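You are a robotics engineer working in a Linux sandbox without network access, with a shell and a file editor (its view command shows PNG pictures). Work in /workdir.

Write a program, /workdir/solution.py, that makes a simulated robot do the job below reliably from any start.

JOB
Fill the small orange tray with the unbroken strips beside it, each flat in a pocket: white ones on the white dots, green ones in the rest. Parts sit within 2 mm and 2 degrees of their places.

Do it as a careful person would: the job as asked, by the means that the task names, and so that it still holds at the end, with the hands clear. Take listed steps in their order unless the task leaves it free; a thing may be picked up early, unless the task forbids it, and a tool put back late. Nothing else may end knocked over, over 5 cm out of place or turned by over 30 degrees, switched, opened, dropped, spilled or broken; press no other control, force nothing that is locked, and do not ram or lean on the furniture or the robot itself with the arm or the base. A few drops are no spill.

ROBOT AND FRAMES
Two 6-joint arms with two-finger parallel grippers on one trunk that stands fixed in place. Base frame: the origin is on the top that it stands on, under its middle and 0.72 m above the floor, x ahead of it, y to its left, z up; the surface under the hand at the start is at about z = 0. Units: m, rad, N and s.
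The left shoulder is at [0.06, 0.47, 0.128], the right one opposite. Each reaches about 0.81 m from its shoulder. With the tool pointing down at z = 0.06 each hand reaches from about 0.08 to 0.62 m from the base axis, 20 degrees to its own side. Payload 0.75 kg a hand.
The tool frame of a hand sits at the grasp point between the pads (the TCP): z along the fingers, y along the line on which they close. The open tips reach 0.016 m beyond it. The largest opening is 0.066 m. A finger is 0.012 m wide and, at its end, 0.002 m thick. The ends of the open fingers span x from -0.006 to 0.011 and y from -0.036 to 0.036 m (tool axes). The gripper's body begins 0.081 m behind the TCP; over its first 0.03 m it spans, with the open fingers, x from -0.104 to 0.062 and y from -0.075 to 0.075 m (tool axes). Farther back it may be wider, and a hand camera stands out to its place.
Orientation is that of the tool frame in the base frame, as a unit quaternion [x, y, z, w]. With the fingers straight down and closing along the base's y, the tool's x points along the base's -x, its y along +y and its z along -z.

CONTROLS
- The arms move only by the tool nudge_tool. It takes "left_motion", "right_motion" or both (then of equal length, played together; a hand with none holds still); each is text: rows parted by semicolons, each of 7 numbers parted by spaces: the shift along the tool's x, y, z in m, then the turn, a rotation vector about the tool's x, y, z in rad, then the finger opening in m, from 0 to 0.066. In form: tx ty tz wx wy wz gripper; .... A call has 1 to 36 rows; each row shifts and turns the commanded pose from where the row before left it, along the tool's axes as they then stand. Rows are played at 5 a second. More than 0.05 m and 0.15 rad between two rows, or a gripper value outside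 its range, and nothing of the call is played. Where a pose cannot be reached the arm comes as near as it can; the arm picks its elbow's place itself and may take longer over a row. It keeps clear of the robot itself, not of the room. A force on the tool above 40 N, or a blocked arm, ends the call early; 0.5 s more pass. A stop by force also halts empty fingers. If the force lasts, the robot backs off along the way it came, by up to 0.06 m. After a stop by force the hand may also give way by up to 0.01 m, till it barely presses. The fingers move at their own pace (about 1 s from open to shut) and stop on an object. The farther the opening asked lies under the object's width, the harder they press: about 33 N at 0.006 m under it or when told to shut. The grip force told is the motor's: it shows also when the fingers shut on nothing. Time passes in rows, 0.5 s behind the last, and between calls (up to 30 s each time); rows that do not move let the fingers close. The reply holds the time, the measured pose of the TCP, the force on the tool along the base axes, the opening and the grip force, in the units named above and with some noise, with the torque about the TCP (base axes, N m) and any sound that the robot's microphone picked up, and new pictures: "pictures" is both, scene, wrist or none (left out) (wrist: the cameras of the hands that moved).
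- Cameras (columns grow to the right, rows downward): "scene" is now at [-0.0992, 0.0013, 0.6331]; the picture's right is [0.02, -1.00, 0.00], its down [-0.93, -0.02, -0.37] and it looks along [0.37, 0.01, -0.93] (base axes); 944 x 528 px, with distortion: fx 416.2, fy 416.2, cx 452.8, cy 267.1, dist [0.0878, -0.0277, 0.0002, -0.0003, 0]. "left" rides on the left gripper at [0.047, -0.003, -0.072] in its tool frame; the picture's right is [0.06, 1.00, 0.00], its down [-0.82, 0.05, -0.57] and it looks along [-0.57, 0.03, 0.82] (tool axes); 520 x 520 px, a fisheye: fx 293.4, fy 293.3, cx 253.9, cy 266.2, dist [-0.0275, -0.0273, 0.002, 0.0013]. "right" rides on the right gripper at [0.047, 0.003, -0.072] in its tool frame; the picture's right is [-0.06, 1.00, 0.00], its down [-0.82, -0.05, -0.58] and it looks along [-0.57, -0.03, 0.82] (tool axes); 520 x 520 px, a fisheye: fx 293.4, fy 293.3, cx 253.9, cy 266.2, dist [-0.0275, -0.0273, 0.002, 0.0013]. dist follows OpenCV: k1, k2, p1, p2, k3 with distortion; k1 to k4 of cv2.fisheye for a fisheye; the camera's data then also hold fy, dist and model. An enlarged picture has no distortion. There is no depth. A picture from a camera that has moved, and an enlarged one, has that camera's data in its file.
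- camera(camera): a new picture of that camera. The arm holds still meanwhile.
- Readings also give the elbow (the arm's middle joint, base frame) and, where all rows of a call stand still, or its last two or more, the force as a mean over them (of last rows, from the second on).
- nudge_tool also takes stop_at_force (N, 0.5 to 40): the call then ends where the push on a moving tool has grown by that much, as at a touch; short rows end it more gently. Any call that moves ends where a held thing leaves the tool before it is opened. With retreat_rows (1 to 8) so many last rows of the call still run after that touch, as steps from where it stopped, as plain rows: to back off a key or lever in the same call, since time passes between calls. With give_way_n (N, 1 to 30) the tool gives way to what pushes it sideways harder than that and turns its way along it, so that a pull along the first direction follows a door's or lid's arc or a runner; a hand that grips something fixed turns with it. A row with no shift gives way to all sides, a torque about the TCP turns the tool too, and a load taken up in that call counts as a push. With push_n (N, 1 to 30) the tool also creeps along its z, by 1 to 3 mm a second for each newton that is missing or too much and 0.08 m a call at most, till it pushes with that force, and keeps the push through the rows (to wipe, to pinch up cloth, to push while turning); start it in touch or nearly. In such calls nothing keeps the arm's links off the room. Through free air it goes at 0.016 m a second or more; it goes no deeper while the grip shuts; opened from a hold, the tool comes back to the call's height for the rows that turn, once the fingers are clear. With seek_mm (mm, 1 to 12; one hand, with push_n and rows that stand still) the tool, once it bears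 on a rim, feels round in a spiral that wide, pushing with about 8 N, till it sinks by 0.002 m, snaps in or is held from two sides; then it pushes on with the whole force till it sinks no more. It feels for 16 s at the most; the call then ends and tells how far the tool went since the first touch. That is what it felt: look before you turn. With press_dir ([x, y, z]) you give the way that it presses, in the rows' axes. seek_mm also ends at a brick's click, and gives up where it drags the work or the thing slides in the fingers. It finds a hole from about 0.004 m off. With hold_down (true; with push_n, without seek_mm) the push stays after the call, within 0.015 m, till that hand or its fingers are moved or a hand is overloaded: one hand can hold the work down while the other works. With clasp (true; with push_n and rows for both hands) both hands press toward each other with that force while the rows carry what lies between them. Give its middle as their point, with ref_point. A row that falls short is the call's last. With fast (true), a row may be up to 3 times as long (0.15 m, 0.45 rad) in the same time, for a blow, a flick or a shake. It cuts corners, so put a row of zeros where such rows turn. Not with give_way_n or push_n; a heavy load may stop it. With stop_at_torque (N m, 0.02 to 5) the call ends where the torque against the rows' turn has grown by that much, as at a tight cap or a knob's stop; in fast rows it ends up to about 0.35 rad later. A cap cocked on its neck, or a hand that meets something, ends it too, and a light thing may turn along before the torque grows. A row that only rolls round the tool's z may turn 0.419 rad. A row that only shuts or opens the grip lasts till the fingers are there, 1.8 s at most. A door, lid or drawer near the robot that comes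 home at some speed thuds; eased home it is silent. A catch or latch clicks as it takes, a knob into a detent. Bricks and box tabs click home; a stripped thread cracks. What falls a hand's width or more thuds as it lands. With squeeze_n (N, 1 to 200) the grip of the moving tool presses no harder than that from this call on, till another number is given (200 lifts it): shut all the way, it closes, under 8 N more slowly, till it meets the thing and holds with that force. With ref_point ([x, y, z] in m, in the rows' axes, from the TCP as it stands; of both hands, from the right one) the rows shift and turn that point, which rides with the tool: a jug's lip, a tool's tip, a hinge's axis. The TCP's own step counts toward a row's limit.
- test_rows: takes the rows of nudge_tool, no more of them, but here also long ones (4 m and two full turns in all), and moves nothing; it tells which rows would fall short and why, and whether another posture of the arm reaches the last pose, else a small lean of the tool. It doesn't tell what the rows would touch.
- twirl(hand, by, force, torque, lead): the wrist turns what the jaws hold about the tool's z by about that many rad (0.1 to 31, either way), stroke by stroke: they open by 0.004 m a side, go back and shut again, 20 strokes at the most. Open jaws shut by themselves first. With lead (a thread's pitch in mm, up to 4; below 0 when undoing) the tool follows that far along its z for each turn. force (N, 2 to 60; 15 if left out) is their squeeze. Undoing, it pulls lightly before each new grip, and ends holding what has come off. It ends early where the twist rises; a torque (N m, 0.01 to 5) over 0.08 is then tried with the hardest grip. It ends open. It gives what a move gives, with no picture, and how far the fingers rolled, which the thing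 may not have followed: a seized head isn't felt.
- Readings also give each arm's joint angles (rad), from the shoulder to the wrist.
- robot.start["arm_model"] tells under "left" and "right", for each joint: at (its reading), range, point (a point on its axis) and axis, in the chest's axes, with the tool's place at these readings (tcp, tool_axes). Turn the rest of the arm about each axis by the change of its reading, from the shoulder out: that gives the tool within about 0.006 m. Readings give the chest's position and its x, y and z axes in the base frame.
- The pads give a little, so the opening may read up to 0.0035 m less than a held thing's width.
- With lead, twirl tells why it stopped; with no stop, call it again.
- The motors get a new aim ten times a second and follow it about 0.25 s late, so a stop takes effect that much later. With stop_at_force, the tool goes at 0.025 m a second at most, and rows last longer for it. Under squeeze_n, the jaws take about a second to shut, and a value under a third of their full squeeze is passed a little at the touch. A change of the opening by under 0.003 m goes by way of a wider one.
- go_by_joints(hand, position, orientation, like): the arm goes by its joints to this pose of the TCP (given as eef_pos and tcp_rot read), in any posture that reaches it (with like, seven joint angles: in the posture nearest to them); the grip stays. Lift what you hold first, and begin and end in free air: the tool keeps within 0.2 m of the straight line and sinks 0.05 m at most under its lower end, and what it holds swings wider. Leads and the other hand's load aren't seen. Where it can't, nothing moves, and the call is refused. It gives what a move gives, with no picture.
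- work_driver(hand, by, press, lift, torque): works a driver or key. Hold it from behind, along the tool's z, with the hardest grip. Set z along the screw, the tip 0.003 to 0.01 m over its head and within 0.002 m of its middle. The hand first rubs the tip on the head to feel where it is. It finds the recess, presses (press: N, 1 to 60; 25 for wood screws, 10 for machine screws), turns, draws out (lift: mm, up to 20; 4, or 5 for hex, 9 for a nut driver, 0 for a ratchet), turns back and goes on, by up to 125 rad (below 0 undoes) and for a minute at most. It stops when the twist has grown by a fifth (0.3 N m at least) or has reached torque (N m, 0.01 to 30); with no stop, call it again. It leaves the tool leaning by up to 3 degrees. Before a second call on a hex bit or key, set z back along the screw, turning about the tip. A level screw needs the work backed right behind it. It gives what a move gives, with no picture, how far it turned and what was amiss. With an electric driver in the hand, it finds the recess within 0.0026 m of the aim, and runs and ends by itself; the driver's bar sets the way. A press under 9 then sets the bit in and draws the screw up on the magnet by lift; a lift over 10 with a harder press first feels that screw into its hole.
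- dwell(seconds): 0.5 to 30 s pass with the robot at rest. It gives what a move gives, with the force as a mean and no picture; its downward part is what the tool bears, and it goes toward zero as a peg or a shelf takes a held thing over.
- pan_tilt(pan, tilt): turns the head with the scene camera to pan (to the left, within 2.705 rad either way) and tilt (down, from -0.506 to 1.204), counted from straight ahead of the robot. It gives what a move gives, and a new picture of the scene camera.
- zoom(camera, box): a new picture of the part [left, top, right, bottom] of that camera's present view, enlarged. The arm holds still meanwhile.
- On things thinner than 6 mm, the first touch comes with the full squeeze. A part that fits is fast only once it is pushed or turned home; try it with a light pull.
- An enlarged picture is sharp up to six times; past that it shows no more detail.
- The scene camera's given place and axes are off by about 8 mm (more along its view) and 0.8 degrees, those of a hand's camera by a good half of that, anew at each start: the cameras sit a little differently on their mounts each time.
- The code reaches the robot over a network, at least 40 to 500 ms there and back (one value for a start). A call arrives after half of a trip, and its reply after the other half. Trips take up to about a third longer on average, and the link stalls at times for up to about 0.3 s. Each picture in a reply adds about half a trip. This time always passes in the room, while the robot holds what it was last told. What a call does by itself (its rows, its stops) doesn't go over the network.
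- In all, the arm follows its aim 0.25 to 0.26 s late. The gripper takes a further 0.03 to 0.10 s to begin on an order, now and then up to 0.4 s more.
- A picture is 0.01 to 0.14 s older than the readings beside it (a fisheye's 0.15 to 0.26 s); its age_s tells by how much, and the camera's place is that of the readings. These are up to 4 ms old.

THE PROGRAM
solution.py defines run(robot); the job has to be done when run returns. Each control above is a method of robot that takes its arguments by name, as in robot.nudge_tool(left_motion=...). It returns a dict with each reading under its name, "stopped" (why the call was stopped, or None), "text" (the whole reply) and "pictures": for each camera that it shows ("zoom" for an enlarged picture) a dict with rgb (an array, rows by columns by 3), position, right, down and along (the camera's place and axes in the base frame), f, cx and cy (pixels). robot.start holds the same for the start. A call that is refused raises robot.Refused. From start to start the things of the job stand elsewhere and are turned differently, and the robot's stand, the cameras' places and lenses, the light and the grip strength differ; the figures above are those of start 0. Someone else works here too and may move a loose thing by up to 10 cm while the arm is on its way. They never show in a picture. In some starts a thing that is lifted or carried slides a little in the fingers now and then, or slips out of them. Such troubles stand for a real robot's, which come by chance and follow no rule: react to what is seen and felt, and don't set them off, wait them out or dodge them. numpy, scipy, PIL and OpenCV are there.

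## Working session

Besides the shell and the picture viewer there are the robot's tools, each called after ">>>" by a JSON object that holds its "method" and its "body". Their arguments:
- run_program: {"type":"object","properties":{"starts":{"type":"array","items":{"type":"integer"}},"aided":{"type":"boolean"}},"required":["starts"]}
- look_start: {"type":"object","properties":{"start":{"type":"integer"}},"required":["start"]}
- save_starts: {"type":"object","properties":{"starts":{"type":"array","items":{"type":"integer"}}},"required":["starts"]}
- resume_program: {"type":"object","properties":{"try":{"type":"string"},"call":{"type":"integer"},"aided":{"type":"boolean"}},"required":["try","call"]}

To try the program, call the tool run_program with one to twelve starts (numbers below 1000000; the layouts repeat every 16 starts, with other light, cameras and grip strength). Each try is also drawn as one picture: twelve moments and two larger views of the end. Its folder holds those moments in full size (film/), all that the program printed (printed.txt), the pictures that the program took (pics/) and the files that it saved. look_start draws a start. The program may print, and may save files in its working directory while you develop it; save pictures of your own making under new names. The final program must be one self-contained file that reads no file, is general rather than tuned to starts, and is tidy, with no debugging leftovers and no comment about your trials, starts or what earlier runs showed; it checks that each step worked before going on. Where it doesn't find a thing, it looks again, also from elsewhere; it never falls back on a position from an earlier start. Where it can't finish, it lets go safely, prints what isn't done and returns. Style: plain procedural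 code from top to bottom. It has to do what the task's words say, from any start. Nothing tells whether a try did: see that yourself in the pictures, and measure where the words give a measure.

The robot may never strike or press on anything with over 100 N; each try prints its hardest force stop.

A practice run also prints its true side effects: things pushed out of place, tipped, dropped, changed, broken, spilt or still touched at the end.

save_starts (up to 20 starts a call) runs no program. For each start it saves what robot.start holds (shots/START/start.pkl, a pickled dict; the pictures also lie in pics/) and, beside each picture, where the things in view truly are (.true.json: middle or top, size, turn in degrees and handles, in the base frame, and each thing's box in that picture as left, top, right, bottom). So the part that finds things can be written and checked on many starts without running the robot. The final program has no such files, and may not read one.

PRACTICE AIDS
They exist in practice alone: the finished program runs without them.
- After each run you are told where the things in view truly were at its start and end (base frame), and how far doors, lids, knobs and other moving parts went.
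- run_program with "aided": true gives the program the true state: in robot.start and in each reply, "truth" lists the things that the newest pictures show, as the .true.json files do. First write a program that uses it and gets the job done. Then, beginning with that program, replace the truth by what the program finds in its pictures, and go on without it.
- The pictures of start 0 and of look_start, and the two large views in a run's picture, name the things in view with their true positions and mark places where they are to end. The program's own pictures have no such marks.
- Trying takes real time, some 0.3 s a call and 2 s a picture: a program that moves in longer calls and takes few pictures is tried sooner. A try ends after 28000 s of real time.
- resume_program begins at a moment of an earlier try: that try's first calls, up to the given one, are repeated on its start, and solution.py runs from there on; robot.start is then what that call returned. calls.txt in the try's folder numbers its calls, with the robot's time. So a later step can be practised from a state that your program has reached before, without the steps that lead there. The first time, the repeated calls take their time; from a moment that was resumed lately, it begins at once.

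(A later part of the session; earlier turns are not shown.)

```bash
cd /workdir/dev && cat p4_job.py; cat build.sh; cat lib.py
```

```text
# ---------------------------------------------------------------- taking stock with the head camera

SQUARE = np.array([[1.0, 1, 0], [1, -1, 0], [-1, -1, 0], [-1, 1, 0]])
BESIDE = np.array([0.32, 0.47])                             # how far from the tray strips are sought, along x and y


def level(T, z):
    return moved(T[0, 3], T[1, 3], z, rz=yaw_of(T))


def zoom_on(robot, wide, points):
    pixels = np.clip(project(wide, inv(told_pose(wide)), points), 0, wide["rgb"].shape[1::-1])
    box = [int(value) for value in np.r_[pixels.min(0), pixels.max(0)]]
    return robot.zoom(camera="scene", box=box)["pictures"]["zoom"]


def locate_tray(robot, job):
    """Finds the tray. Gives the wide and the enlarged picture, and the correction of the camera's pose that levels it."""
    for pan, tilt in ((0.0, 1.2), (0.4, 1.1), (-0.4, 1.1), (0.0, 0.9)):
        wide = robot.pan_tilt(pan=pan, tilt=tilt)["pictures"]["scene"]
        rough = find_orange_square(wide)
        if rough is None:
            continue
        pic = zoom_on(robot, wide, apply(rough, 0.13 * SQUARE))
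        guesses = [inv(told_pose(pic)) @ rough @ moved(rz=turn) for turn in np.arange(4) * np.pi / 2]
        T, count = max((fit_tray(pic, guess, 0.02, job["laid"]) for guess in guesses), key=lambda fit: fit[1])
        log("tray", count)
        keep("tray", pic=pic, T=T, laid=job["laid"])
        if count > 300:
            camera = level(told_pose(pic) @ T, 0.0) @ inv(T)
            camera[:2, 3] = pic["position"][:2]
            job["tray"], pic["pose"] = camera @ T, camera
            return wide, pic, camera @ inv(told_pose(pic))
    raise RuntimeError("the tray doesn't show")


def read_dots(pic, tray):
    """The colour that each pocket asks for."""
    colours = []
    for pocket in POCKETS:
        view = plan_view(pic, inv(pic["pose"]) @ tray @ pocket @ moved(z=FLOOR_Z - RIB_Z), 0.002, 0.002, 0.001)
        colours.append("white" if view[..., 2].mean() > 0.8 * view[..., 0].mean() else "green")
    return colours


def check_laid(job, pic):
    """Strikes off the laid strips that have left their pockets."""
    tray = inv(pic["pose"]) @ job["tray"]
    for index, strip in list(job["laid"].items()):
        place = tray @ POCKETS[index] @ SEATED
        T = fit_strip(pic, place, strip["colour"], [0.005, 0.005, 1e-5, 1e-4, 1e-4, 0.05], first_span=3)
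        log("  check", index, None if T is None else six(inv(place) @ T)[[0, 1, 5]] * 1e3)
        bare = is_orange(plan_view(pic, place, 0.033, 0.004, 0.001)).mean() > 0.1
        if bare or (T is not None and norm((inv(place) @ T)[:2, 3]) > 0.0017):
            del job["laid"][index]


def add_loose_strips(job, pic, area, half_x, half_y):
    """Lists the loose strips that a picture shows in an area, unless they are known already."""
    eye = pic["pose"][:3, 3]
    for strip in find_strips(pic, inv(pic["pose"]) @ area, half_x, half_y):
        T = strip["pose"] = area @ strip["pose"]
        strip["on_tray"] = np.abs((inv(job["tray"]) @ T)[:2, 3]).max() < RIM_HALF
        if strip["on_tray"]:
            T[:3, 3] += (eye - T[:3, 3]) * (RIB_Z + HEIGHT - T[2, 3]) / (eye[2] - T[2, 3])
        known = [s["pose"] for s in job["loose"]] + [job["tray"] @ s["pose"] for s in job["laid"].values()]
        seen_before = any(abs(D[0, 3]) < 0.03 and abs(D[1, 3]) < 0.009 and abs(D[1, 0]) < 0.15 for D in (inv(K) @ T for K in known))
        if not seen_before and np.all(np.abs(T[:2, 3] - job["area"][:2, 3]) < BESIDE):
            job["loose"].append(strip)


def survey(robot, job):
    """Finds the tray, the loose strips and how high things stand round them."""
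    wide, pic, fix = locate_tray(robot, job)
    if "colours" not in job:
        job["colours"], job["area"] = read_dots(pic, job["tray"]), moved(*job["tray"][:2, 3], HEIGHT)
    check_laid(job, pic)
    pic = zoom_on(robot, wide, apply(job["area"], SQUARE * [*BESIDE, 0]))
    pic["pose"] = fix @ told_pose(pic)
    job["loose"] = []
    add_loose_strips(job, pic, job["area"], *BESIDE)
    view = plan_view(pic, inv(pic["pose"]) @ job["area"], *BESIDE, 0.001)
    maps, dark = marble_maps(view)
    job["heights"] = np.where(maps["white"][0] | maps["green"][0] | dark, FLOOR_Z + HEIGHT, RIB_Z * is_orange(view))
    log("survey", six(job["tray"])[[0, 1, 5]] * 1e3, len(job["laid"]), "laid", "".join(c[0] for c in job["colours"]), [(s["colour"][0], *np.round(s["pose"][:2, 3] * 1e3).tolist(), round(float(s["score"]), 2)) for s in job["loose"]])
    keep("survey", pic=pic, area=job["area"], tray=job["tray"], loose=job["loose"], laid=job["laid"])


def search_with_hands(robot, job):
    """Looks for more strips from above, with each hand's camera in several directions."""
    for arm in job["arms"]:
        take_turn(robot, job, arm)
        for heading in (-2.2, -0.8, 0.6):
            go_over(robot, arm, station(arm, moved(rz=arm["side"] * heading) @ DOWN), 0.09)
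            pic = look(robot, arm)
            add_loose_strips(job, pic, level(pic["pose"], HEIGHT), 0.2, 0.2)


def is_clear(job, T, half_x, half_y):
    """Whether hardly anything stands up into a rectangle in the plane z = 0 of frame T."""
    points = apply(T, np.array([[x, y, 0] for x in np.arange(-half_x, half_x, 0.002) for y in np.arange(-half_y, half_y, 0.002)]))
    column, row = np.clip((points[:, :2] - job["area"][:2, 3] + BESIDE) * 1000, 0, 2000 * BESIDE).astype(int).T
    return np.count_nonzero(job["heights"][row, column] > points[:, 2]) < 4


# ---------------------------------------------------------------- picking up and putting down

GRIP_ALONG, GRIP_DEPTH = 0.029, 0.0033                      # the fingertips' place from a strip's middle and top
OPEN, SHUT = 0.026, 0.006


def grip_at(along=GRIP_ALONG, pitch=0.0, roll=0.0):
    """The tool's pose in the frame of a strip's top face. The strip's long end lies under the hand's camera."""
    return moved(along, 0.0, -GRIP_DEPTH, roll, pitch) @ DOWN @ inv(TIP)


def take_turn(robot, job, arm):
    """Parks the other hand. The first time, it measures this arm's joint offsets against the tray."""
    for other in job["arms"]:
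        if other is not arm:
            park(robot, other)
    if not arm["calibrated"]:
        heading = moved(rz=-arm["side"] * np.pi / 4) @ DOWN
        arm["opening"] = 0.066
        go_over(robot, arm, station(arm, moved(rz=0.4 * np.sin(job["troubles"])) @ heading), 0.075)
        look(robot, arm)
        for z in (0.11, 0.06):
            travel(robot, arm, (moved(*job["tray"][:2, 3] + [0.02, arm["side"] * 0.02], z) @ heading, 0.03))
            pic = look(robot, arm)
            seen = sight_tray(job, pic, job["tray"], 0.04)
            arm["offset"] = inverse(arm, job["tray"] @ inv(seen) @ tool_pose(arm)) - arm["read"]
            log("offset", arm["offset"] * 1e3)
        arm["calibrated"] = True


def sight_tray(job, pic, guess, reach):
    """The tray's pose as a hand's camera sees it."""
    T, count = fit_tray(pic, inv(pic["pose"]) @ guess, reach, job["laid"])
    log("   tray", count, pic.get("debug2"), six(inv(guess) @ pic["pose"] @ T) * 1e3)
    keep("wtray", pic=pic, guess=inv(pic["pose"]) @ guess, T=T, reach=reach, laid=job["laid"])
    if count < 110:
        raise RuntimeError("the tray isn't where it was")
    return pic["pose"] @ T


def sight_strip(pic, guess, colour, slope=0.001):
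    """A strip's pose as a hand's camera sees it. If its far end is hidden, its height stays as guessed."""
    guess = inv(pic["pose"]) @ guess
    log("   free pitch", (lambda T: None if T is None else six(inv(guess) @ T)[[2, 4]] * 1e3)(fit_strip(pic, guess, colour, [0.005, 0.005, 0.005, 0.001, 0.1, 0.05])))
    for spread, ends in (([0.005, 0.005, 0.005, 0.001, slope, 0.05], (1, -1)), ([0.005, 0.005, 2e-5, 0.001, 0.001, 0.05], (1,))):
        T = fit_strip(pic, guess, colour, spread, ends)
        log("   strip", len(ends), pic["debug"][3] * 100, None if T is None else six(inv(guess) @ T) * 1e3)
        keep("wstrip", pic=pic, guess=guess, T=T, colour=colour, ends=ends, spread=spread)
        if T is not None:
            return pic["pose"] @ T
    raise RuntimeError("the strip isn't where it was")


def holds_strip(arm):
    return arm["opening"] == SHUT and arm["gap"] > SHUT + 0.0007


def pick(robot, job, arm, strip, grip):
    """Finds a strip again from above, grips it and lifts it."""
    take_turn(robot, job, arm)
    S, colour = strip["pose"], strip["colour"]
    arm["opening"] = OPEN
    go_over(robot, arm, S @ grip, 0.028)
    pic = look(robot, arm)
    S = level(S, S[2, 3])
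    near = [s["pose"] for s in find_strips(pic, inv(pic["pose"]) @ S, 0.13, 0.13) if s["colour"] == colour]
    log("  near", [six(D)[[0, 1, 5]] * 1e3 for D in near if norm(D[:2, 3]) < 0.03])
    keep("coarse", pic=pic, S=S, colour=colour)
    near = [D for D in near if norm(D[:2, 3]) < (0.009 if strip["on_tray"] else 0.018) and abs(D[1, 0]) < 0.25]
    if not near:
        raise RuntimeError("the strip isn't where it was")
    D = min(near, key=lambda D: norm(D[:2, 3]))
    S = sight_strip(pic, S @ D @ moved(rz=np.pi * (D[0, 0] < 0)), colour, 0.02 if strip["on_tray"] else 0.001)
    travel(robot, arm, (moved(z=0.009) @ S @ grip, 0.008))
    for _ in range(4):
        settle(robot, arm, S @ grip, [0.0012, 0.002, 0.0008])
        S = sight_strip(look(robot, arm), S, colour)
        miss = (inv(S @ grip @ TIP) @ tool_pose(arm) @ TIP)[:3, 3]
        log("  grip miss", miss * 1e3)
        if np.all(np.abs(miss) < [0.0018, 0.003, 0.0011]):
            break
    else:
        raise RuntimeError("the fingers don't get round the strip")
    rest(robot, arm, SHUT)
    log("  gap", arm["gap"])
    if not holds_strip(arm):
        raise RuntimeError("the fingers shut on nothing")
    x, _, z, _, pitch, _ = six(inv(S) @ tool_pose(arm) @ TIP @ DOWN)
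    arm["strip"] = {"colour": colour, "grip": moved(x, 0.0, z, ry=pitch) @ DOWN @ inv(TIP)}
    travel(robot, arm, (moved(z=0.012) @ tool_pose(arm), 0.004))


def let_go(robot, arm):
    rest(robot, arm, OPEN)
    arm["strip"] = None
    travel(robot, arm, (moved(z=0.02) @ tool_pose(arm) @ moved(x=-0.003), 0.005))


def free_spot(robot, job, arm, grip, taker):
    """A clear place on the table where an arm can put a strip with this grip, and the taker can pick it up by its end."""
    middle = station(taker, DOWN)[:2, 3]
    places = sorted(np.mgrid[0.08:0.42:0.015, -0.33:0.34:0.015].reshape(2, -1).T, key=lambda xy: norm(xy - middle))
    for x, y in places:
        for yaw in np.arange(8) * np.pi / 4:
            spot = moved(x, y, HEIGHT, rz=yaw)
            if (is_clear(job, spot @ moved(z=-HEIGHT / 2), 0.05, 0.026) and in_range(taker, spot @ grip_at())
                    and can_reach(robot, arm, spot @ grip)):
                return spot
    raise RuntimeError("there is no clear place for the strip")


def put_down(robot, job, arm, taker):
    """Puts the held strip on the table, where the taker can pick it up."""
    rise(robot, arm)
    grip = arm["strip"]["grip"]
    goal = free_spot(robot, job, arm, grip, taker) @ grip
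    log("put down", six(goal @ inv(grip)) * 1e3)
    go_over(robot, arm, goal, 0.015)
    travel(robot, arm, (goal, 0.003), touching=True)
    let_go(robot, arm)


# ---------------------------------------------------------------- laying a strip

def seat(tray, index):
    return tray @ POCKETS[index] @ SEATED


def low_corner(index):
    """The bottom corner that goes in first: at the held end, on the side of the strips laid before."""
    return moved(LENGTH / 2, -FREE_SIDE[index] * WIDTH / 2, -HEIGHT)


def tipped(index, inward, up, pitch=0.13, roll=0.15, swing=-0.02):
    """A strip's pose from its seat: the low corner moved toward its two walls and up, and the strip tipped about it."""
    side, corner = FREE_SIDE[index], low_corner(index)
    return corner @ moved(inward, -side * inward, up, rz=side * swing) @ moved(ry=pitch) @ moved(rx=side * roll) @ inv(corner)


def sight_pocket(robot, job, arm, index, reach=0.008):
    """Measures the held strip and the tray in one picture.

    Gives how far the low corner is toward its two walls and above the floor, and the far end toward the side wall."""
    pic, strip = look(robot, arm), arm["strip"]
    if not holds_strip(arm):
        raise RuntimeError("the strip slipped out")
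    S = sight_strip(pic, tool_pose(arm) @ inv(strip["grip"]), strip["colour"])
    strip["grip"] = inv(S) @ tool_pose(arm)
    outline = project(pic, inv(pic["pose"]) @ S, strip_outline(12, 3)[0] * [1.03, 1.15, 1])
    cv2.fillConvexPoly(pic["clear"], cv2.convexHull(np.round(outline).astype(np.int32)), 0)
    arm["tray"] = sight_tray(job, pic, arm["tray"], reach)
    x, y, z, _, _, yaw = six(inv(seat(arm["tray"], index) @ low_corner(index)) @ S @ low_corner(index))
    log("  corner", np.array([x, -FREE_SIDE[index] * y, z, FREE_SIDE[index] * (yaw * LENGTH - y)]) * 1e3, "tilt", six(inv(seat(arm["tray"], index)) @ S)[3:] * 1e3 * [FREE_SIDE[index], 1, FREE_SIDE[index]], "grip", six(strip["grip"] @ TIP @ DOWN) * 1e3)
    return x, -FREE_SIDE[index] * y, z, FREE_SIDE[index] * (yaw * LENGTH - y)


def insert(robot, job, arm, index, press):
    """Slides the strip's low corner into the pocket's corner, then lowers the rest along the side wall.

    The hand aims past the walls throughout, so a strip that has missed them shows by standing out."""
    def goal(*shape):
        return seat(arm["tray"], index) @ tipped(index, *shape) @ arm["strip"]["grip"]

    settle(robot, arm, goal(-0.003, 0.0055), [0.0012, 0.0012, 0.0015])
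    legs = [(goal(-0.003, -press), 0.002), (goal(0.0025, -press), 0.0015)]
    for push in (0.0035, 0.0045, 0.0):
        travel(robot, arm, *legs, touching=True)
        x, y, z, _ = sight_pocket(robot, job, arm, index)
        if z > 0.002 or max(x, y) > 0.0013 or min(x, y) > -0.00035:
            break
        legs = [(goal(push, -0.0005), 0.0015)]
    if z < 0.002 and -0.00035 < min(x, y) and max(x, y) < 0.0013:
        shapes = [(0.09, 0.15, -0.02), (0.05, 0.15, -0.02), (0.02, 0.15, -0.02), (-0.01, 0.15, -0.02), (-0.03, 0.15, -0.01),
                  (-0.03, 0.15, 0.01), (-0.03, 0.15, 0.025), (-0.03, 0.1, 0.025), (-0.02, 0.05, 0.025), (-0.01, 0.0, 0.025)]
        travel(robot, arm, *[(goal(0.002, -press, *shape), 0.003) for shape in shapes], touching=True)
        x, y, z, far = sight_pocket(robot, job, arm, index)
        if z < 0.002 and -0.0005 < min(x, y, far) and max(x, y, far) < 0.0012:
            return True
    log("  AGAIN")
    travel(robot, arm, (goal(0.0, 0.01), 0.003))
    return False


def lay(robot, job, arm, index):
    """Lays the held strip in a pocket and checks that it lies flat."""
    strip, arm["tray"] = arm["strip"], job["tray"]
    go_over(robot, arm, seat(job["tray"], index) @ tipped(index, -0.003, 0.0) @ strip["grip"], 0.02)
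    sight_pocket(robot, job, arm, index, 0.015)
    if abs((strip["grip"] @ TIP)[0, 3] - GRIP_ALONG) > 0.0035:
        raise RuntimeError("the strip slid in the fingers")
    if not any(insert(robot, job, arm, index, press) for press in (0.0015, 0.0025, 0.0035, 0.0035)):
        raise RuntimeError("the strip doesn't go into its pocket")
    let_go(robot, arm)
    pic = look(robot, arm)
    tray = sight_tray(job, pic, arm["tray"], 0.008)
    job["tray"] = level(tray, 0.0)
    off = inv(seat(tray, index)) @ sight_strip(pic, seat(tray, index), strip["colour"])
    log("  laid", index, strip["colour"], six(off)[[0, 1, 2, 5]] * 1e3 * [1, -FREE_SIDE[index], 1, FREE_SIDE[index]])
    if np.any(np.abs(six(off)) > [0.0013, 0.0011, 0.0013, 0.05, 0.025, 0.025]):
        raise RuntimeError("the strip doesn't lie flat in its pocket")
    job["laid"][index] = {"colour": strip["colour"], "pose": POCKETS[index] @ SEATED @ level(off, 0.0)}


# ---------------------------------------------------------------- the job

def distance(arm, T):
    return norm(T[:2, 3] - arm["points"][0, :2])


def nearer_arm(job, T):
    return min(job["arms"], key=lambda arm: distance(arm, T))


def able_arms(job, index):
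    """The arms that reach a pocket with ease, or else the nearer one."""
    T = seat(job["tray"], index) @ grip_at()
    return [arm for arm in job["arms"] if distance(arm, T) < 0.535] or [nearer_arm(job, T)]


def choose_arm(job, index):
    """Of the arms that reach a pocket, the one with the most strips of its colour to spare."""
    colour = job["colours"][index]
    waiting = [able_arms(job, i) for i, c in enumerate(job["colours"]) if c == colour and i not in job["laid"]]

    def spare(arm):
        own = sum(s["colour"] == colour and nearer_arm(job, s["pose"]) is arm for s in job["loose"])
        return own - sum(len(arms) == 1 and arms[0] is arm for arms in waiting)

    return max(able_arms(job, index), key=lambda arm: (min(spare(arm), 1), not arm["parked"]))


def choose_pick(robot, job, layer, colour):
    """The next strip, with an arm and a grip that reach it. Strips astray on the tray come first, awkward ones last."""
    options = []
    for number, strip in enumerate(job["loose"]):
        for arm, turn, along in product(job["arms"], (0.0, np.pi), (GRIP_ALONG, -0.024)):
            S = strip["pose"] @ moved(rz=turn)
            if (strip["colour"] != colour and not strip["on_tray"]) or not in_range(arm, S @ grip_at(along)):
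                continue
            tight = sum(not is_clear(job, S @ moved(along, y, -GRIP_DEPTH), 0.006, 0.003) for y in (-0.014, 0.016))
            failed = sum(np.allclose(S @ grip_at(along), T, atol=0.12) and norm((S @ grip_at(along) - T)[:3, 3]) < 0.01
                         for T in job["tried"])
            cost = (4 * tight + 3 * failed - 12 * strip["on_tray"] + 2 * (arm is not layer) + (along != GRIP_ALONG)
                    + norm(S[:2, 3] - station(arm, S)[:2, 3]) + 0.02 * abs(inverse(arm, S @ DOWN)[5]))
            for pitch, roll in product((0.0, -0.15, 0.15, -0.3, 0.3), (0.0, -0.25, 0.25)):
                plain = arm is layer and not strip["on_tray"] and (along, pitch, roll) == (GRIP_ALONG, 0.0, 0.0)
                options.append((cost + 4 * abs(pitch) + 8 * abs(roll), number, arm, S, grip_at(along, pitch, roll), plain))
    for cost, number, arm, S, grip, plain in sorted(options, key=lambda option: option[0]):
        if can_reach(robot, arm, S @ grip):
            log("pick", arm["hand"], job["loose"][number]["colour"], six(S)[[0, 1, 2, 5]] * 1e3, "cost", round(cost, 2), plain, six(grip @ TIP @ DOWN) * 1e3)
            job["tried"].append(S @ grip_at((grip @ TIP)[0, 3]))
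            return arm, dict(job["loose"].pop(number), pose=S), grip, plain
    raise RuntimeError(f"no {colour} strip is within reach")


def fill(robot, job, index):
    """Brings a strip to a pocket, or else to a place from which it can be brought there."""
    colour = job["colours"][index]
    if not any(strip["colour"] == colour for strip in job["loose"]):
        search_with_hands(robot, job)
    layer = choose_arm(job, index)
    arm, strip, grip, plain = choose_pick(robot, job, layer, colour)
    pick(robot, job, arm, strip, grip)
    if plain:
        lay(robot, job, arm, index)
    else:
        put_down(robot, job, arm, layer)
    rise(robot, arm)


def clear_hands(robot, job):
    """Puts down what a hand still holds and parks both."""
    for arm in job["arms"]:
        if holds_strip(arm):
            go_over(robot, arm, moved(0.08, arm["side"] * 0.15) @ station(arm, tool_pose(arm)), 0.0)
            survey(robot, job)
            put_down(robot, job, arm, arm)
        park(robot, arm)


def run(robot):
    robot = Spy(robot)
    job = {"arms": [new_arm(robot.start, hand) for hand in ("left", "right")], "laid": {}, "tried": [], "troubles": 0}
    attempts = [0] * len(POCKETS)
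    up_to_date = False
    while job["troubles"] < MOST_TROUBLES:
        try:
            if not up_to_date:
                clear_hands(robot, job)
                survey(robot, job)
            waiting = [i for i, count in enumerate(attempts) if i not in job["laid"] and count < 8]
            if not waiting:
                break
            index = waiting[0]
            attempts[index] += 1
            log("=== pocket", index, attempts[index])
            fill(robot, job, index)
            up_to_date = index in job["laid"] and len(waiting) > 1
        except (RuntimeError, robot.Refused) as trouble:
            log("TROUBLE", trouble)
            print("Looking again:", trouble)
            job["troubles"] += 1
            up_to_date = False
    empty = len(POCKETS) - len(job["laid"])
    print(f"Not done: {empty} pockets are still empty." if empty else "All pockets are filled.")
#!/bin/bash
# dev build by default; "final" strips the logging
cd /workdir/dev
if [ "$1" = final ]; then
  cat p1_base.py p2_see.py p2_tray.py p3_move.py p4_job.py | grep -v -E '^\s*(log|keep)\(|pic\["debug|Spy\(' > ../solution.py
else
  cat p1_base.py p2_see.py p2_tray.py p3_move.py p4_job.py p0_dev.py > ../solution.py
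fi
cd /tmp && python -c "import sys; sys.path.insert(0,'/workdir'); sys.dont_write_bytecode=True; import solution" && python -m pyflakes /workdir/solution.py 2>/dev/null; wc -l /workdir/solution.py
import sys, pickle, numpy as np, cv2
def load_code(*parts):
    g={}
    exec('\n'.join(open(f'/workdir/dev/{p}.py').read() for p in parts), g)
    g['log']=lambda *a: None; g['keep']=lambda *a,**k: None
    return g
def records(run):
    out=[]
    with open(f'/workdir/runs/{run}/log.pkl','rb') as f:
        while True:
            try: out.append(pickle.load(f))
            except Exception: break
    return out
def sheet(imgs, cols, path):
    h=max(i.shape[0] for i in imgs); w=max(i.shape[1] for i in imgs)
    rows=(len(imgs)+cols-1)//cols
    S=np.zeros((rows*h,cols*w,3),np.uint8)
    for k,i in enumerate(imgs): S[k//cols*h:k//cols*h+i.shape[0],k%cols*w:k%cols*w+i.shape[1]]=i
    cv2.imwrite(path,S[...,::-1])
np.set_printoptions(precision=1, suppress=True, linewidth=200)
import glob, os
def recs(run):
    """records with their pictures loaded from pics/"""
    files=sorted((f for f in glob.glob(f'/workdir/runs/{run}/pics/*.png') if not os.path.basename(f).startswith('000_')), key=lambda f:int(os.path.basename(f).split('_')[0]))
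    R=records(run)
    for t,n,d in R:
        p=d.get('pic')
        if p is not None:
            p['file']=files[p['serial']] if p['serial']<len(files) else None
            if p['file']: p['rgb']=cv2.imread(p['file'])[...,::-1].copy()
            if 'clear' in p: p['clear']=cv2.imdecode(p['clear'],0)
    return R
```

```bash
cd /workdir/runs && for s in 0 1 5 8 10 12; do echo "--- $s"; grep -E "=== pocket|TROUBLE|AGAIN|  laid" 015_start$s/out.txt | sed -E 's/^\[([0-9]+) [0-9]+s\] +/\1:/; s/=== pocket/P/; s/TROUBLE/T/' | cut -c1-60 | tr '\n' '|' ; echo; done
```

```text
--- 0
5:P 0 1|32:laid 0 green [-0.1 -0.1  0.2 12.5]|32:P 1 1|64:laid 1 white [ 0.6  0.5 -0.3  1.8]|64:P 2 1|87:laid 2 green [ 0.3  0.1  0.1 13.4]|87:P 3 1|111:laid 3 white [ 0.5  0.6 -0.2  4.6]|111:P 4 1|131:AGAIN|138:AGAIN|153:laid 4 green [-0.1  0.3  0.5  8.1]|153:P 5 1|179:laid 5 green [ 0.3  0.  -0.   6.4]|179:P 6 1|193:T the strip isn't where it was|208:P 6 2|221:T the strip isn't where it was|236:P 6 3|250:T the strip isn't where it was|265:P 6 4|281:T the strip isn't where it was|298:P 6 5|314:T the strip isn't where it was|332:P 6 6|349:T the strip isn't where it was|366:P 6 7|393:P 6 8|405:T the strip isn't where it was|
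--- 1
5:P 0 1|32:AGAIN|42:laid 0 green [ 0.5  0.4 -0.  10.3]|42:P 1 1|61:T the strip slid in the fingers|76:P 1 2|94:AGAIN|99:AGAIN|105:AGAIN|110:T the strip isn't where it was|126:P 1 3|149:laid 1 white [ 0.7  0.6 -0.5  1.6]|149:P 2 1|172:laid 2 green [0.4 0.2 0.1 6.1]|172:P 3 1|188:T the strip slid in the fingers|203:P 3 2|215:T the strip slid in the fingers|230:P 3 3|243:T the strip slid in the fingers|258:P 3 4|272:T the strip slid in the fingers|287:P 3 5|300:T the strip slid in the fingers|
--- 5
5:P 0 1|33:laid 0 green [-0.7  0.1  0.7 11.3]|33:P 1 1|57:AGAIN|68:laid 1 white [ 0.5  0.4 -0.2  9.7]|68:P 2 1|95:laid 2 green [0.2 0.3 0.  4.9]|95:P 3 1|114:AGAIN|120:AGAIN|127:AGAIN|135:AGAIN|136:T the strip doesn't go into its pocket|151:P 3 2|169:AGAIN|176:AGAIN|186:laid 3 white [-0.4  0.3  0.  18.7]|186:P 4 1|208:laid 4 green [ 0.1  0.6  0.4 -0.8]|208:P 5 1|234:laid 5 green [-0.2 -0.3  0.1  6.6]|234:P 6 1|246:T the strip isn't where it was|261:P 6 2|273:T the strip isn't where it was|288:P 6 3|302:T the strip isn't where it was|317:P 6 4|330:T the strip isn't where it was|345:P 6 5|360:T the strip isn't where it was|375:P 6 6|389:T the strip isn't where it was|
--- 8
5:P 0 1|30:AGAIN|38:AGAIN|45:AGAIN|52:AGAIN|53:T the strip doesn't go into its pocket|69:P 0 2|88:AGAIN|99:laid 0 green [-0.2 -0.5 -0.   6. ]|99:P 1 1|126:AGAIN|137:laid 1 white [ 0.   0.2 -0.1 13.3]|137:P 2 1|159:AGAIN|167:AGAIN|174:AGAIN|186:laid 2 green [ 0.3 -0.   0.3 10. ]|186:P 3 1|205:T a move ended early|211:P 3 2|239:AGAIN|245:AGAIN|252:AGAIN|258:AGAIN|259:T the strip doesn't go into its pocket|277:P 3 3|298:AGAIN|312:laid 3 white [-0.5  0.2  0.8 10.5]|312:P 4 1|327:T a move ended early|333:P 4 2|362:AGAIN|373:laid 4 green [-0.5 -0.1  0.1 15. ]|373:P 5 1|393:T the tray isn't where it was|409:P 5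 2|427:T the tray isn't where it was|443:P 5 3|466:T the tray isn't where it was|
--- 10
5:P 0 1|32:laid 0 green [-0.3 -0.3  0.1  5.1]|32:P 1 1|62:laid 1 white [ 0.6  0.6 -0.3 -0.1]|62:P 2 1|85:laid 2 green [0.4 0.2 0.  7.9]|85:P 3 1|107:laid 3 white [ 0.1  0.5 -0.2  6.6]|107:P 4 1|132:laid 4 green [ 0.3  0.1  0.4 15.1]|132:P 5 1|161:laid 5 green [-0.   0.1  0.1  7.2]|161:P 6 1|173:T the strip isn't where it was|188:P 6 2|200:T the strip isn't where it was|215:P 6 3|244:laid 6 white [ 0.3 -0.2  0.  12. ]|244:P 7 1|272:laid 7 green [ 0.4  0.2 -0.2  8.2]|272:P 8 1|299:laid 8 white [ 0.3 -0.2 -0.   6.9]|299:P 9 1|322:P 9 2|340:AGAIN|347:AGAIN|353:T the tray isn't where it was|369:P 9 3|392:P 9 4|410:T the tray isn't where it was|426:P 9 5|448:P 9 6|468:T the tray isn't where it was|484:P 9 7|506:P 9 8|524:T the tray isn't where it was|540:P 10 1|562:laid 10 green [-0.2  0.3 -0.  -0.7]|562:P 11 1|574:T the strip isn't where it was|
--- 12
5:P 0 1|28:AGAIN|38:laid 0 green [ 0.4 -0.   0.1  7.7]|38:P 1 1|68:laid 1 white [-0.2 -0.1 -0.   4.4]|68:P 2 1|96:laid 2 green [0.1 0.4 0.2 5.1]|96:P 3 1|116:AGAIN|127:laid 3 white [ 0.5  0.2 -0.2 11.5]|127:P 4 1|147:AGAIN|155:AGAIN|165:laid 4 green [-0.4  0.2  0.1 15.5]|165:P 5 1|186:AGAIN|192:T the strip isn't where it was|208:P 5 2|227:T the strip isn't where it was|243:P 5 3|266:T the strip isn't where it was|282:P 5 4|301:AGAIN|312:laid 5 green [0.3 0.  0.1 7.1]|312:P 6 1|325:T the strip isn't where it was|340:P 6 2|353:T the strip isn't where it was|368:P 6 3|380:T the strip isn't where it was|395:P 6 4|407:T the strip isn't where it was|
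```

```bash
cd /workdir/runs && awk -F'[][ ]' '$2>=40 && $2<=66' 015_start1/out.txt | cut -c1-220 | head -50
```

```text
[42 90s]    tray 367 (368, 367, 368, 367) [-0.2  0.4  0.5  1.  -0.3 -0.4]
[42 90s]    free pitch [ 1.  62.3]
[42 90s]    strip 2 [ 75. 100. 100. 100.] [  0.5   0.4  -0.   -0.    0.1 -10.3]
[42 90s]   laid 0 green [ 0.5  0.4 -0.  10.3]
[42 90s] === pocket 1 1
[43 90s] pick right white [ 234.8 -151.5    8.  -314.2] cost 0.07 True [29.   0.  -3.3  0.  -0.   0. ]
[46 104s] fingers 0.9833333333333333 [  52.3    4.1  -75.7 -465.4 -502.6 1574.3]
[48 108s]    tray 541 (524, 520, 547, 541) [ -6.   14.9   1.1  21.8 -11.3 -36.3]
[48 108s] offset [-26.3 -12.7  22.6   4.4  14.5 -63.5]
[50 111s]    tray 508 (486, 486, 509, 508) [ 0.2  0.1  0.8 -1.2 -0.9  1.2]
[50 111s] offset [-26.6 -13.1  26.2   5.8  10.4 -63.1]
[52 118s]   near [array([  -4. ,   -4. , 3089.2])]
[52 118s]    free pitch [-1.5 14.8]
[52 118s]    strip 2 [100. 100. 100. 100.] [ 0.4  0.1 -1.7 -0.   0.1 41.7]
[54 122s]    settle [ 0.9 -0.6  0.2]
[55 123s]    free pitch [ 0.6 10.9]
[55 123s]    strip 2 [100.   88.6 100.  100. ] [-0.   0.   0.4 -0.   0.1  1.6]
[55 123s]   grip miss [ 0.8 -0.8  0.6]
[57 126s]   gap 0.0133
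[61 137s]    free pitch None
[61 137s]    strip 2 [ 56.8  77.3  16.7 100. ] None
[61 137s]    strip 1 [43.2 65.9 41.7] [ 7.7  0.1 -0.   0.  -0.1  5.1]
[61 137s]    tray 400 (368, 368, 406, 400) [ 0.8  0.9  1.2 -0.3  3.5  1.3]
[61 137s]   corner [ 1.5 -1.5 16.6 -4.2] tilt [154.8 124.1 -37.4] grip [20.  -0.2 -3.8 -0.   3.  -5.1]
[61 137s] TROUBLE the strip slid in the fingers
[63 143s] square 0.8643292188644409
[64 143s] tray 595
[64 143s]   check 0 None
[65 143s] survey [171.8   2.6 -13. ] 1 laid gwgwggwgwggwgwg [('w', 235.0, 179.0, 1.0), ('w', 117.0, -245.0, 1.0), ('w', 77.0, 237.0, 1.0), ('w', 25.0, -135.0, 1.0), ('w', 5.0, -221.0, 1.0), ('g', 361.0, -29.0, 1.0), ('g'
[66 143s] put down [ 200.  -180.     8.    -0.    -0.   785.4]
```

```bash
cd /workdir/dev && cat multi.py; cat t_refit.py; grep -E "^\[(188|215|243|272|300|110) " ../runs/015_start1/out.txt | cut -c1-170
```

```text
"""usage: multi.py x0 y0 x1 y1 scale cols run:call,call ..."""
from lib import *
x0,y0,x1,y1,sc,cols=map(float,sys.argv[1:7]); x0,y0,x1,y1,cols=map(int,(x0,y0,x1,y1,cols)); imgs=[]
for spec in sys.argv[7:]:
    run,cs=spec.split(':'); R=recs(run)
    for c in map(int,cs.split(',')):
        pic=[d for t,n,d in R if n==c and 'pic' in d][0]['pic']
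        im=cv2.resize(pic['rgb'][y0:y1,x0:x1],None,fx=sc,fy=sc,interpolation=cv2.INTER_CUBIC)
        cv2.putText(im,run.split('start')[1]+':'+str(c),(3,14),0,0.5,(0,255,255),1); imgs.append(im)
sheet(imgs,cols,'v.png')
from lib import *
globals().update(load_code('p1_base','p2_see','p2_tray'))
for run in sys.argv[1:]:
    R=recs(run); print(run)
    trays={n:d for t,n,d in R if t=='wtray'}
    line=''
    for t,n,d in R:
        if t=='wstrip' and n in trays and len(d['ends'])==2:
            T=fit_strip(d['pic'],d['guess'],d['colour'],d['spread'],d['ends'])
            if T is None: line+=f' {n}:None'; continue
            X=inv(trays[n]['T'])@T
            i=min(range(15),key=lambda i:norm((inv(POCKETS[i])@X)[:2,3]))
            v=six(inv(POCKETS[i]@SEATED)@X)*1e3
            c=six(T)*1e3
            if c[2]>88: print(line,f'\n     {n} {d["colour"]} LAID {i}',v[[0,1,2,4,5]]); line=''
            else: line+=f' {n}:[z{c[2]:.1f} p{np.arcsin(T[2,0])*1e3:.0f}|{v[4]:.0f}]'
    print(line)
[110 242s]    free pitch None
[110 242s]    strip 2 [29.5 45.5 91.7  0. ] None
[110 242s]    strip 1 [22.7 40.9 58.3] None
[110 242s] TROUBLE the strip isn't where it was
[188 404s]    free pitch None
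[188 404s]    strip 2 [ 61.4  81.8   0.  100. ] None
[188 404s]    strip 1 [47.7 68.2 41.7] [ 6.9  0.1 -0.   0.1 -0.1  2.8]
[188 404s]    tray 359 (291, 290, 369, 359) [-0.2  0.8  1.3  0.2  2.8  3.5]
[188 404s]   corner [-1.  -0.1 22.3 -2.8] tilt [155.2 124.3 -36.3] grip [22.8 -0.2 -3.  -0.1 -1.1 -2.8]
[188 404s] TROUBLE the strip slid in the fingers
[215 462s]    free pitch None
[215 462s]    strip 2 [ 59.1  77.3   8.3 100. ] None
[215 462s]    strip 1 [50.  70.5 41.7] [ 5.9  0.2 -0.   0.1 -0.1 -0.8]
[215 462s]    tray 356 (292, 292, 365, 356) [-0.5  1.8  0.8 -0.3  2.5  3.7]
[215 462s]   corner [-0.5 -3.2 22.1 -5. ] tilt [152.4 129.1 -25.8] grip [23.4 -0.2 -3.9 -0.1  3.7  0.8]
[215 462s] TROUBLE the strip slid in the fingers
[243 531s]    free pitch None
[243 531s]    strip 2 [ 59.1  77.3   0.  100. ] None
[243 531s]    strip 1 [50.  68.2 50. ] [ 6.1  0.2 -0.   0.1 -0.1  0. ]
[243 531s]    tray 351 (288, 284, 365, 351) [-0.3  1.6  1.3  1.4  2.6  4.5]
[243 531s]   corner [-0.9 -5.3 21.5 -7. ] tilt [155.1 125.4 -23.3] grip [22.3 -0.2 -3.8 -0.1  4.8 -0. ]
[243 531s] TROUBLE the strip slid in the fingers
[272 602s]    free pitch None
[272 602s]    strip 2 [ 52.3  77.3   0.  100. ] None
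[272 602s]    strip 1 [40.9 70.5 33.3] [  4.8   0.5  -0.    0.1  -0.1 -12.1]
[272 602s]    tray 359 (293, 292, 366, 359) [-0.2  2.1  1.2  0.7  4.4  2.2]
[272 602s]   corner [ 0.3 -2.5 20.6 -3.9] tilt [151.5 127.4 -19.4] grip [23.7 -0.2 -4.  -0.1  2.  12.1]
[272 602s] TROUBLE the strip slid in the fingers
[300 663s]    free pitch None
[300 663s]    strip 2 [ 56.8  77.3   8.3 100. ] None
[300 663s]    strip 1 [40.9 65.9 50. ] [ 7.5  0.2 -0.   0.1 -0.1  0.5]
[300 663s]    tray 359 (291, 291, 368, 359) [-0.4  1.8  1.4  0.5  4.8  3.5]
[300 663s]   corner [-0.1 -3.7 19.8 -5.9] tilt [159.9 129.5 -31.2] grip [21.2 -0.2 -3.4 -0.1  0.4 -0.5]
[300 663s] TROUBLE the strip slid in the fingers
```

```bash
cd /workdir/dev && python multi.py 170 60 350 400 2 5 015_start1:55,61,188,215,110 015_start0:193,221 015_start10:173,574 015_start12:192 && cp v.png v1.png
```

```text
(no output)
```

View /workdir/dev/v1.png

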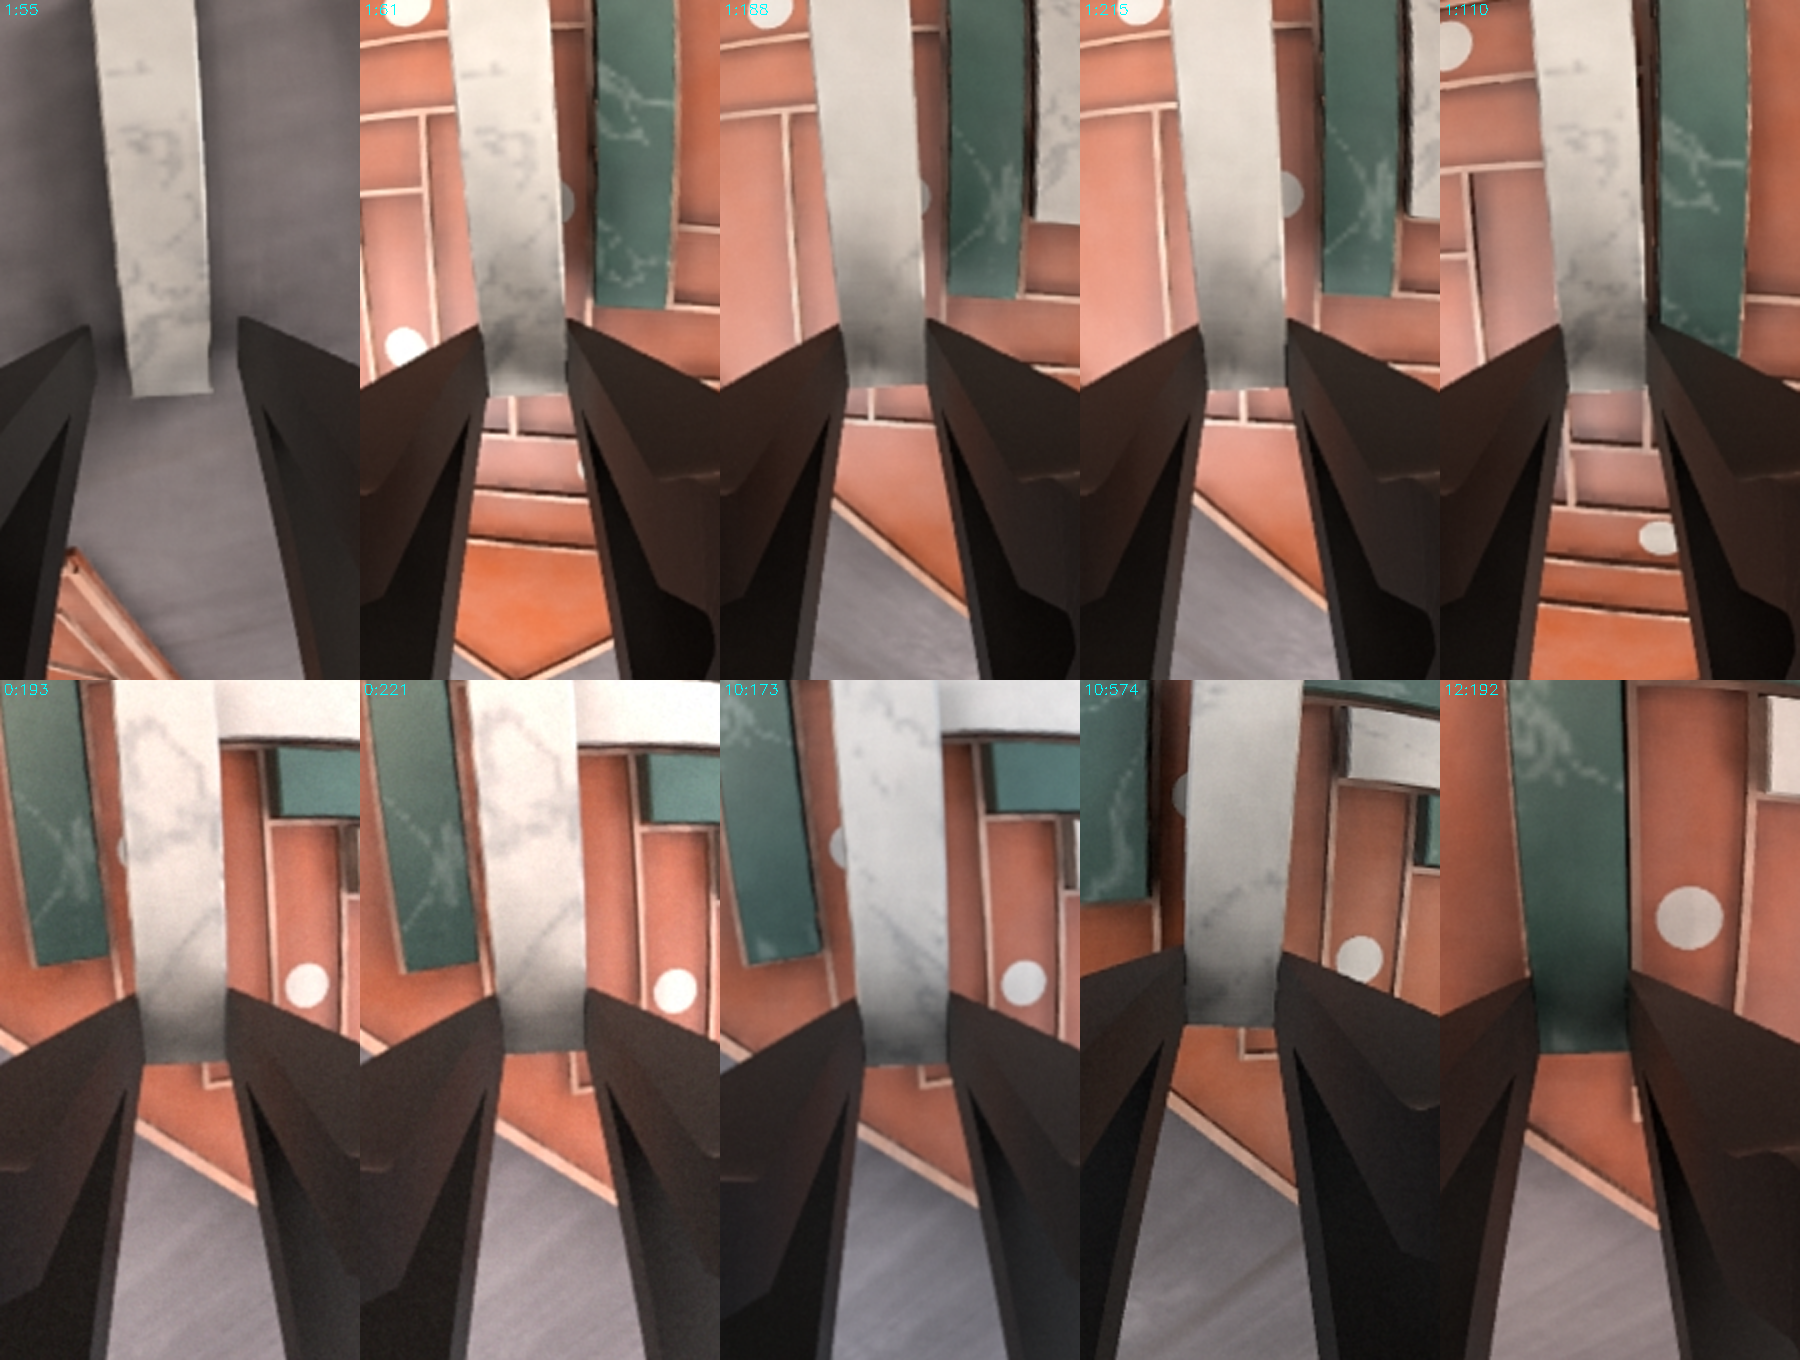

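```bash
cd /workdir/dev && cat > ins.py <<'E'
import sys,re
for run in sys.argv[1:]:
    print('---',run); line=''
    for l in open(f'/workdir/runs/{run}/out.txt'):
        n=l.split()[0][1:]
        if '=== pocket' in l:
            if 'c(' in line and line.count('c(')>1: print(line)
            line='P'+l.split()[4]+'@'+n
        elif ' pick ' in l: line+=' '+l.split()[3][0].upper()+l.split()[4][0]
        elif ' corner ' in l:
            v=[[float(x) for x in g.split()] for g in re.findall(r'\[([-\d. ]+)\]',l)]
            if v[0][2]>10: line+=' c(d%.1f)'%-v[2][2]
            else: line+=' c(%.1f %.1f %.1f%s)'%(*v[0][:3],' f%.1f'%v[0][3] if v[1][1]<60 else '')
        elif 'AGAIN' in l: line+=' X'
        elif '  laid' in l: line+=' OK'
        elif 'TROUBLE' in l: line+=' T'
    print(line)
E
python ins.py 015_start{0,5,8,12} | sed 's/ c(/ (/g' | cut -c1-420
```

```text
--- 015_start0
P0@5 Lg (d4.2) (0.0 -0.1 -0.1) (-0.4 -0.4 0.3 f0.6) OK
P1@32 Rw (d4.1) (0.0 0.2 0.1) (0.6 0.6 0.3 f0.7) OK
P2@64 Rg (d2.6) (0.2 0.1 0.0) (0.4 -0.3 0.4 f0.6) OK
P3@87 Rw (d4.1) (0.1 0.2 0.3) (0.5 0.3 0.4 f0.7) OK
P4@111 Lg (d4.1) (-0.1 0.1 -0.1) (-0.2 -0.5 0.9 f0.7) X (-0.5 -1.8 0.0) (1.6 1.8 2.2) X (-0.5 0.1 0.1) (0.4 0.4 1.5) (-0.1 0.1 0.5 f0.9) OK
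P5@153 Rg (d3.4) (0.1 0.1 1.0) (0.2 -0.2 0.3 f0.5) OK
P6@393 Rw T
--- 015_start5
P0@5 Lg (d3.0) (0.0 -0.1 0.1) (-0.3 0.0 1.4 f0.8) OK
P1@33 Rw (d3.3) (0.1 0.2 0.3) (-0.6 0.1 0.9 f0.7) X (0.2 0.2 1.5) (0.4 0.2 0.6 f0.8) OK
P2@68 Rg (d3.1) (0.2 0.3 0.9) (0.1 0.2 0.8 f0.6) OK
P3@95 Lw (d3.5) (0.3 -0.0 -0.8) (0.4 -1.4 2.3 f0.8) X (-0.0 0.2 -0.1) (0.3 -1.6 2.4 f0.7) X (-0.3 0.1 -0.0) (-0.2 -0.5 0.5 f0.7) X (-1.1 0.1 -0.3) (0.4 0.4 1.0) (-0.3 -0.5 0.3 f0.7) X T
P3@151 Lw (d3.9) (0.1 0.2 -0.1) (-0.1 -0.6 2.5 f0.4) X (0.6 0.2 -2.6) (-0.1 -1.5 2.5 f0.7) X (-0.1 0.4 -1.4) (-0.3 -0.4 0.6 f0.8) OK
P4@186 Lg (d3.0) (0.0 0.2 0.2) (0.0 0.4 1.5 f0.7) OK
P5@208 Rg (d2.7) (-0.3 -0.2 -0.2) (-0.3 -0.3 0.5 f0.3) OK
P6@375 Rw T
--- 015_start8
P0@5 Lg (d3.4) (-0.1 -0.2 -0.5) (-0.1 -0.6 0.5 f-0.2) X (-0.0 -0.9 0.2) (0.1 0.1 1.0) (-0.0 -0.6 0.4 f0.2) X (-0.1 -0.0 0.1) (0.4 -0.6 0.3 f0.4) X (-0.1 0.1 -0.7) (-0.2 -0.6 0.2 f0.1) X T
P0@69 Lg (d3.1) (-0.1 0.0 -0.3) (-0.6 -0.5 0.4 f-0.3) X (-0.1 -0.0 0.1) (0.3 -0.0 0.3 f0.1) OK
P1@99 Rw (d2.4) (2.4 3.0 2.4) X (0.1 0.1 0.2) (0.3 -0.1 0.8 f0.8) OK
P2@137 Lg (d2.7) (-0.0 0.1 0.0) (-0.3 -1.0 2.0 f0.5) X (0.2 0.1 0.1) (-0.0 -0.6 1.3 f0.6) X (-0.2 0.0 -0.3) (0.3 -0.6 0.5 f0.5) X (-0.8 0.0 -0.2) (0.2 0.3 1.0) (0.3 -0.4 0.6 f0.4) OK
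P3@211 Lw (d3.2) (0.1 0.2 0.3) (0.6 -0.6 1.7 f0.8) X (0.1 0.1 0.2) (0.5 -0.6 0.4 f0.7) X (0.1 0.1 -0.1) (0.3 -0.7 0.4 f0.7) X (0.1 0.2 -0.3) (-0.3 -0.7 0.6 f0.7) X T
P3@277 Lw (d3.2) (-1.5 0.2 0.7) (0.7 1.8 2.1) X (-0.7 -0.1 -0.8) (0.4 0.5 0.8) (-0.0 -0.0 0.4 f0.7) OK
P4@333 Lg (d1.7) (-0.1 -0.1 -0.3) (0.1 -0.7 1.2 f0.4) X (-0.1 -0.1 -0.4) (-0.2 -0.4 0.2 f0.3) OK
P5@373 Rg (d3.0) (0.0 0.1 0.3) T
P5@409 Rg (d2.5) (0.1 -0.1 0.7) T
P5@443 Rg (d2.7) (0.1 -1.5 0.3) (0.3 0.1 1.0) T
--- 015_start12
P0@5 Lg (d2.8) (0.0 0.0 -0.2) (-0.1 -0.7 1.8 f0.1) X (0.0 -0.1 -0.3) (0.3 -0.2 -0.2 f0.5) OK
P1@38 Rw (d4.3) (0.1 0.0 0.0) (0.4 0.6 0.6 f0.8) OK
P2@68 Rg (d3.0) (-0.0 -0.6 -0.3) (0.2 0.2 0.3) (0.2 0.4 0.7 f0.6) OK
P3@96 Lw (d3.1) (-0.0 0.0 0.0) (0.5 -1.4 2.6 f0.4) X (0.0 -0.0 -0.2) (0.7 -0.4 0.1 f0.8) OK
P4@127 Lg (d2.8) (-0.7 -0.0 -0.3) (0.1 0.1 0.1) (0.2 -1.1 2.3 f0.5) X (0.2 0.0 -1.1) (1.0 -0.7 1.1 f1.1) X (0.0 0.2 -0.3) (0.4 -0.3 -0.2 f1.0) OK
P5@165 Rg (d3.1) (-0.3 -0.0 -0.2) (0.1 -0.6 0.4 f0.7) X (-0.3 0.1 0.2) T
P5@208 Rg (d4.0) (-0.2 0.0 -0.0) T
P5@243 Rg (d3.7) (-0.4 -0.0 -0.2) (-0.2 0.1 0.4) T
P5@282 Rg (d4.2) (-0.2 0.0 -0.0) (0.1 -0.6 0.4 f0.6) X (-0.1 0.0 0.2) (0.2 -0.4 0.4 f0.5) OK
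P6@395 Rw T
```

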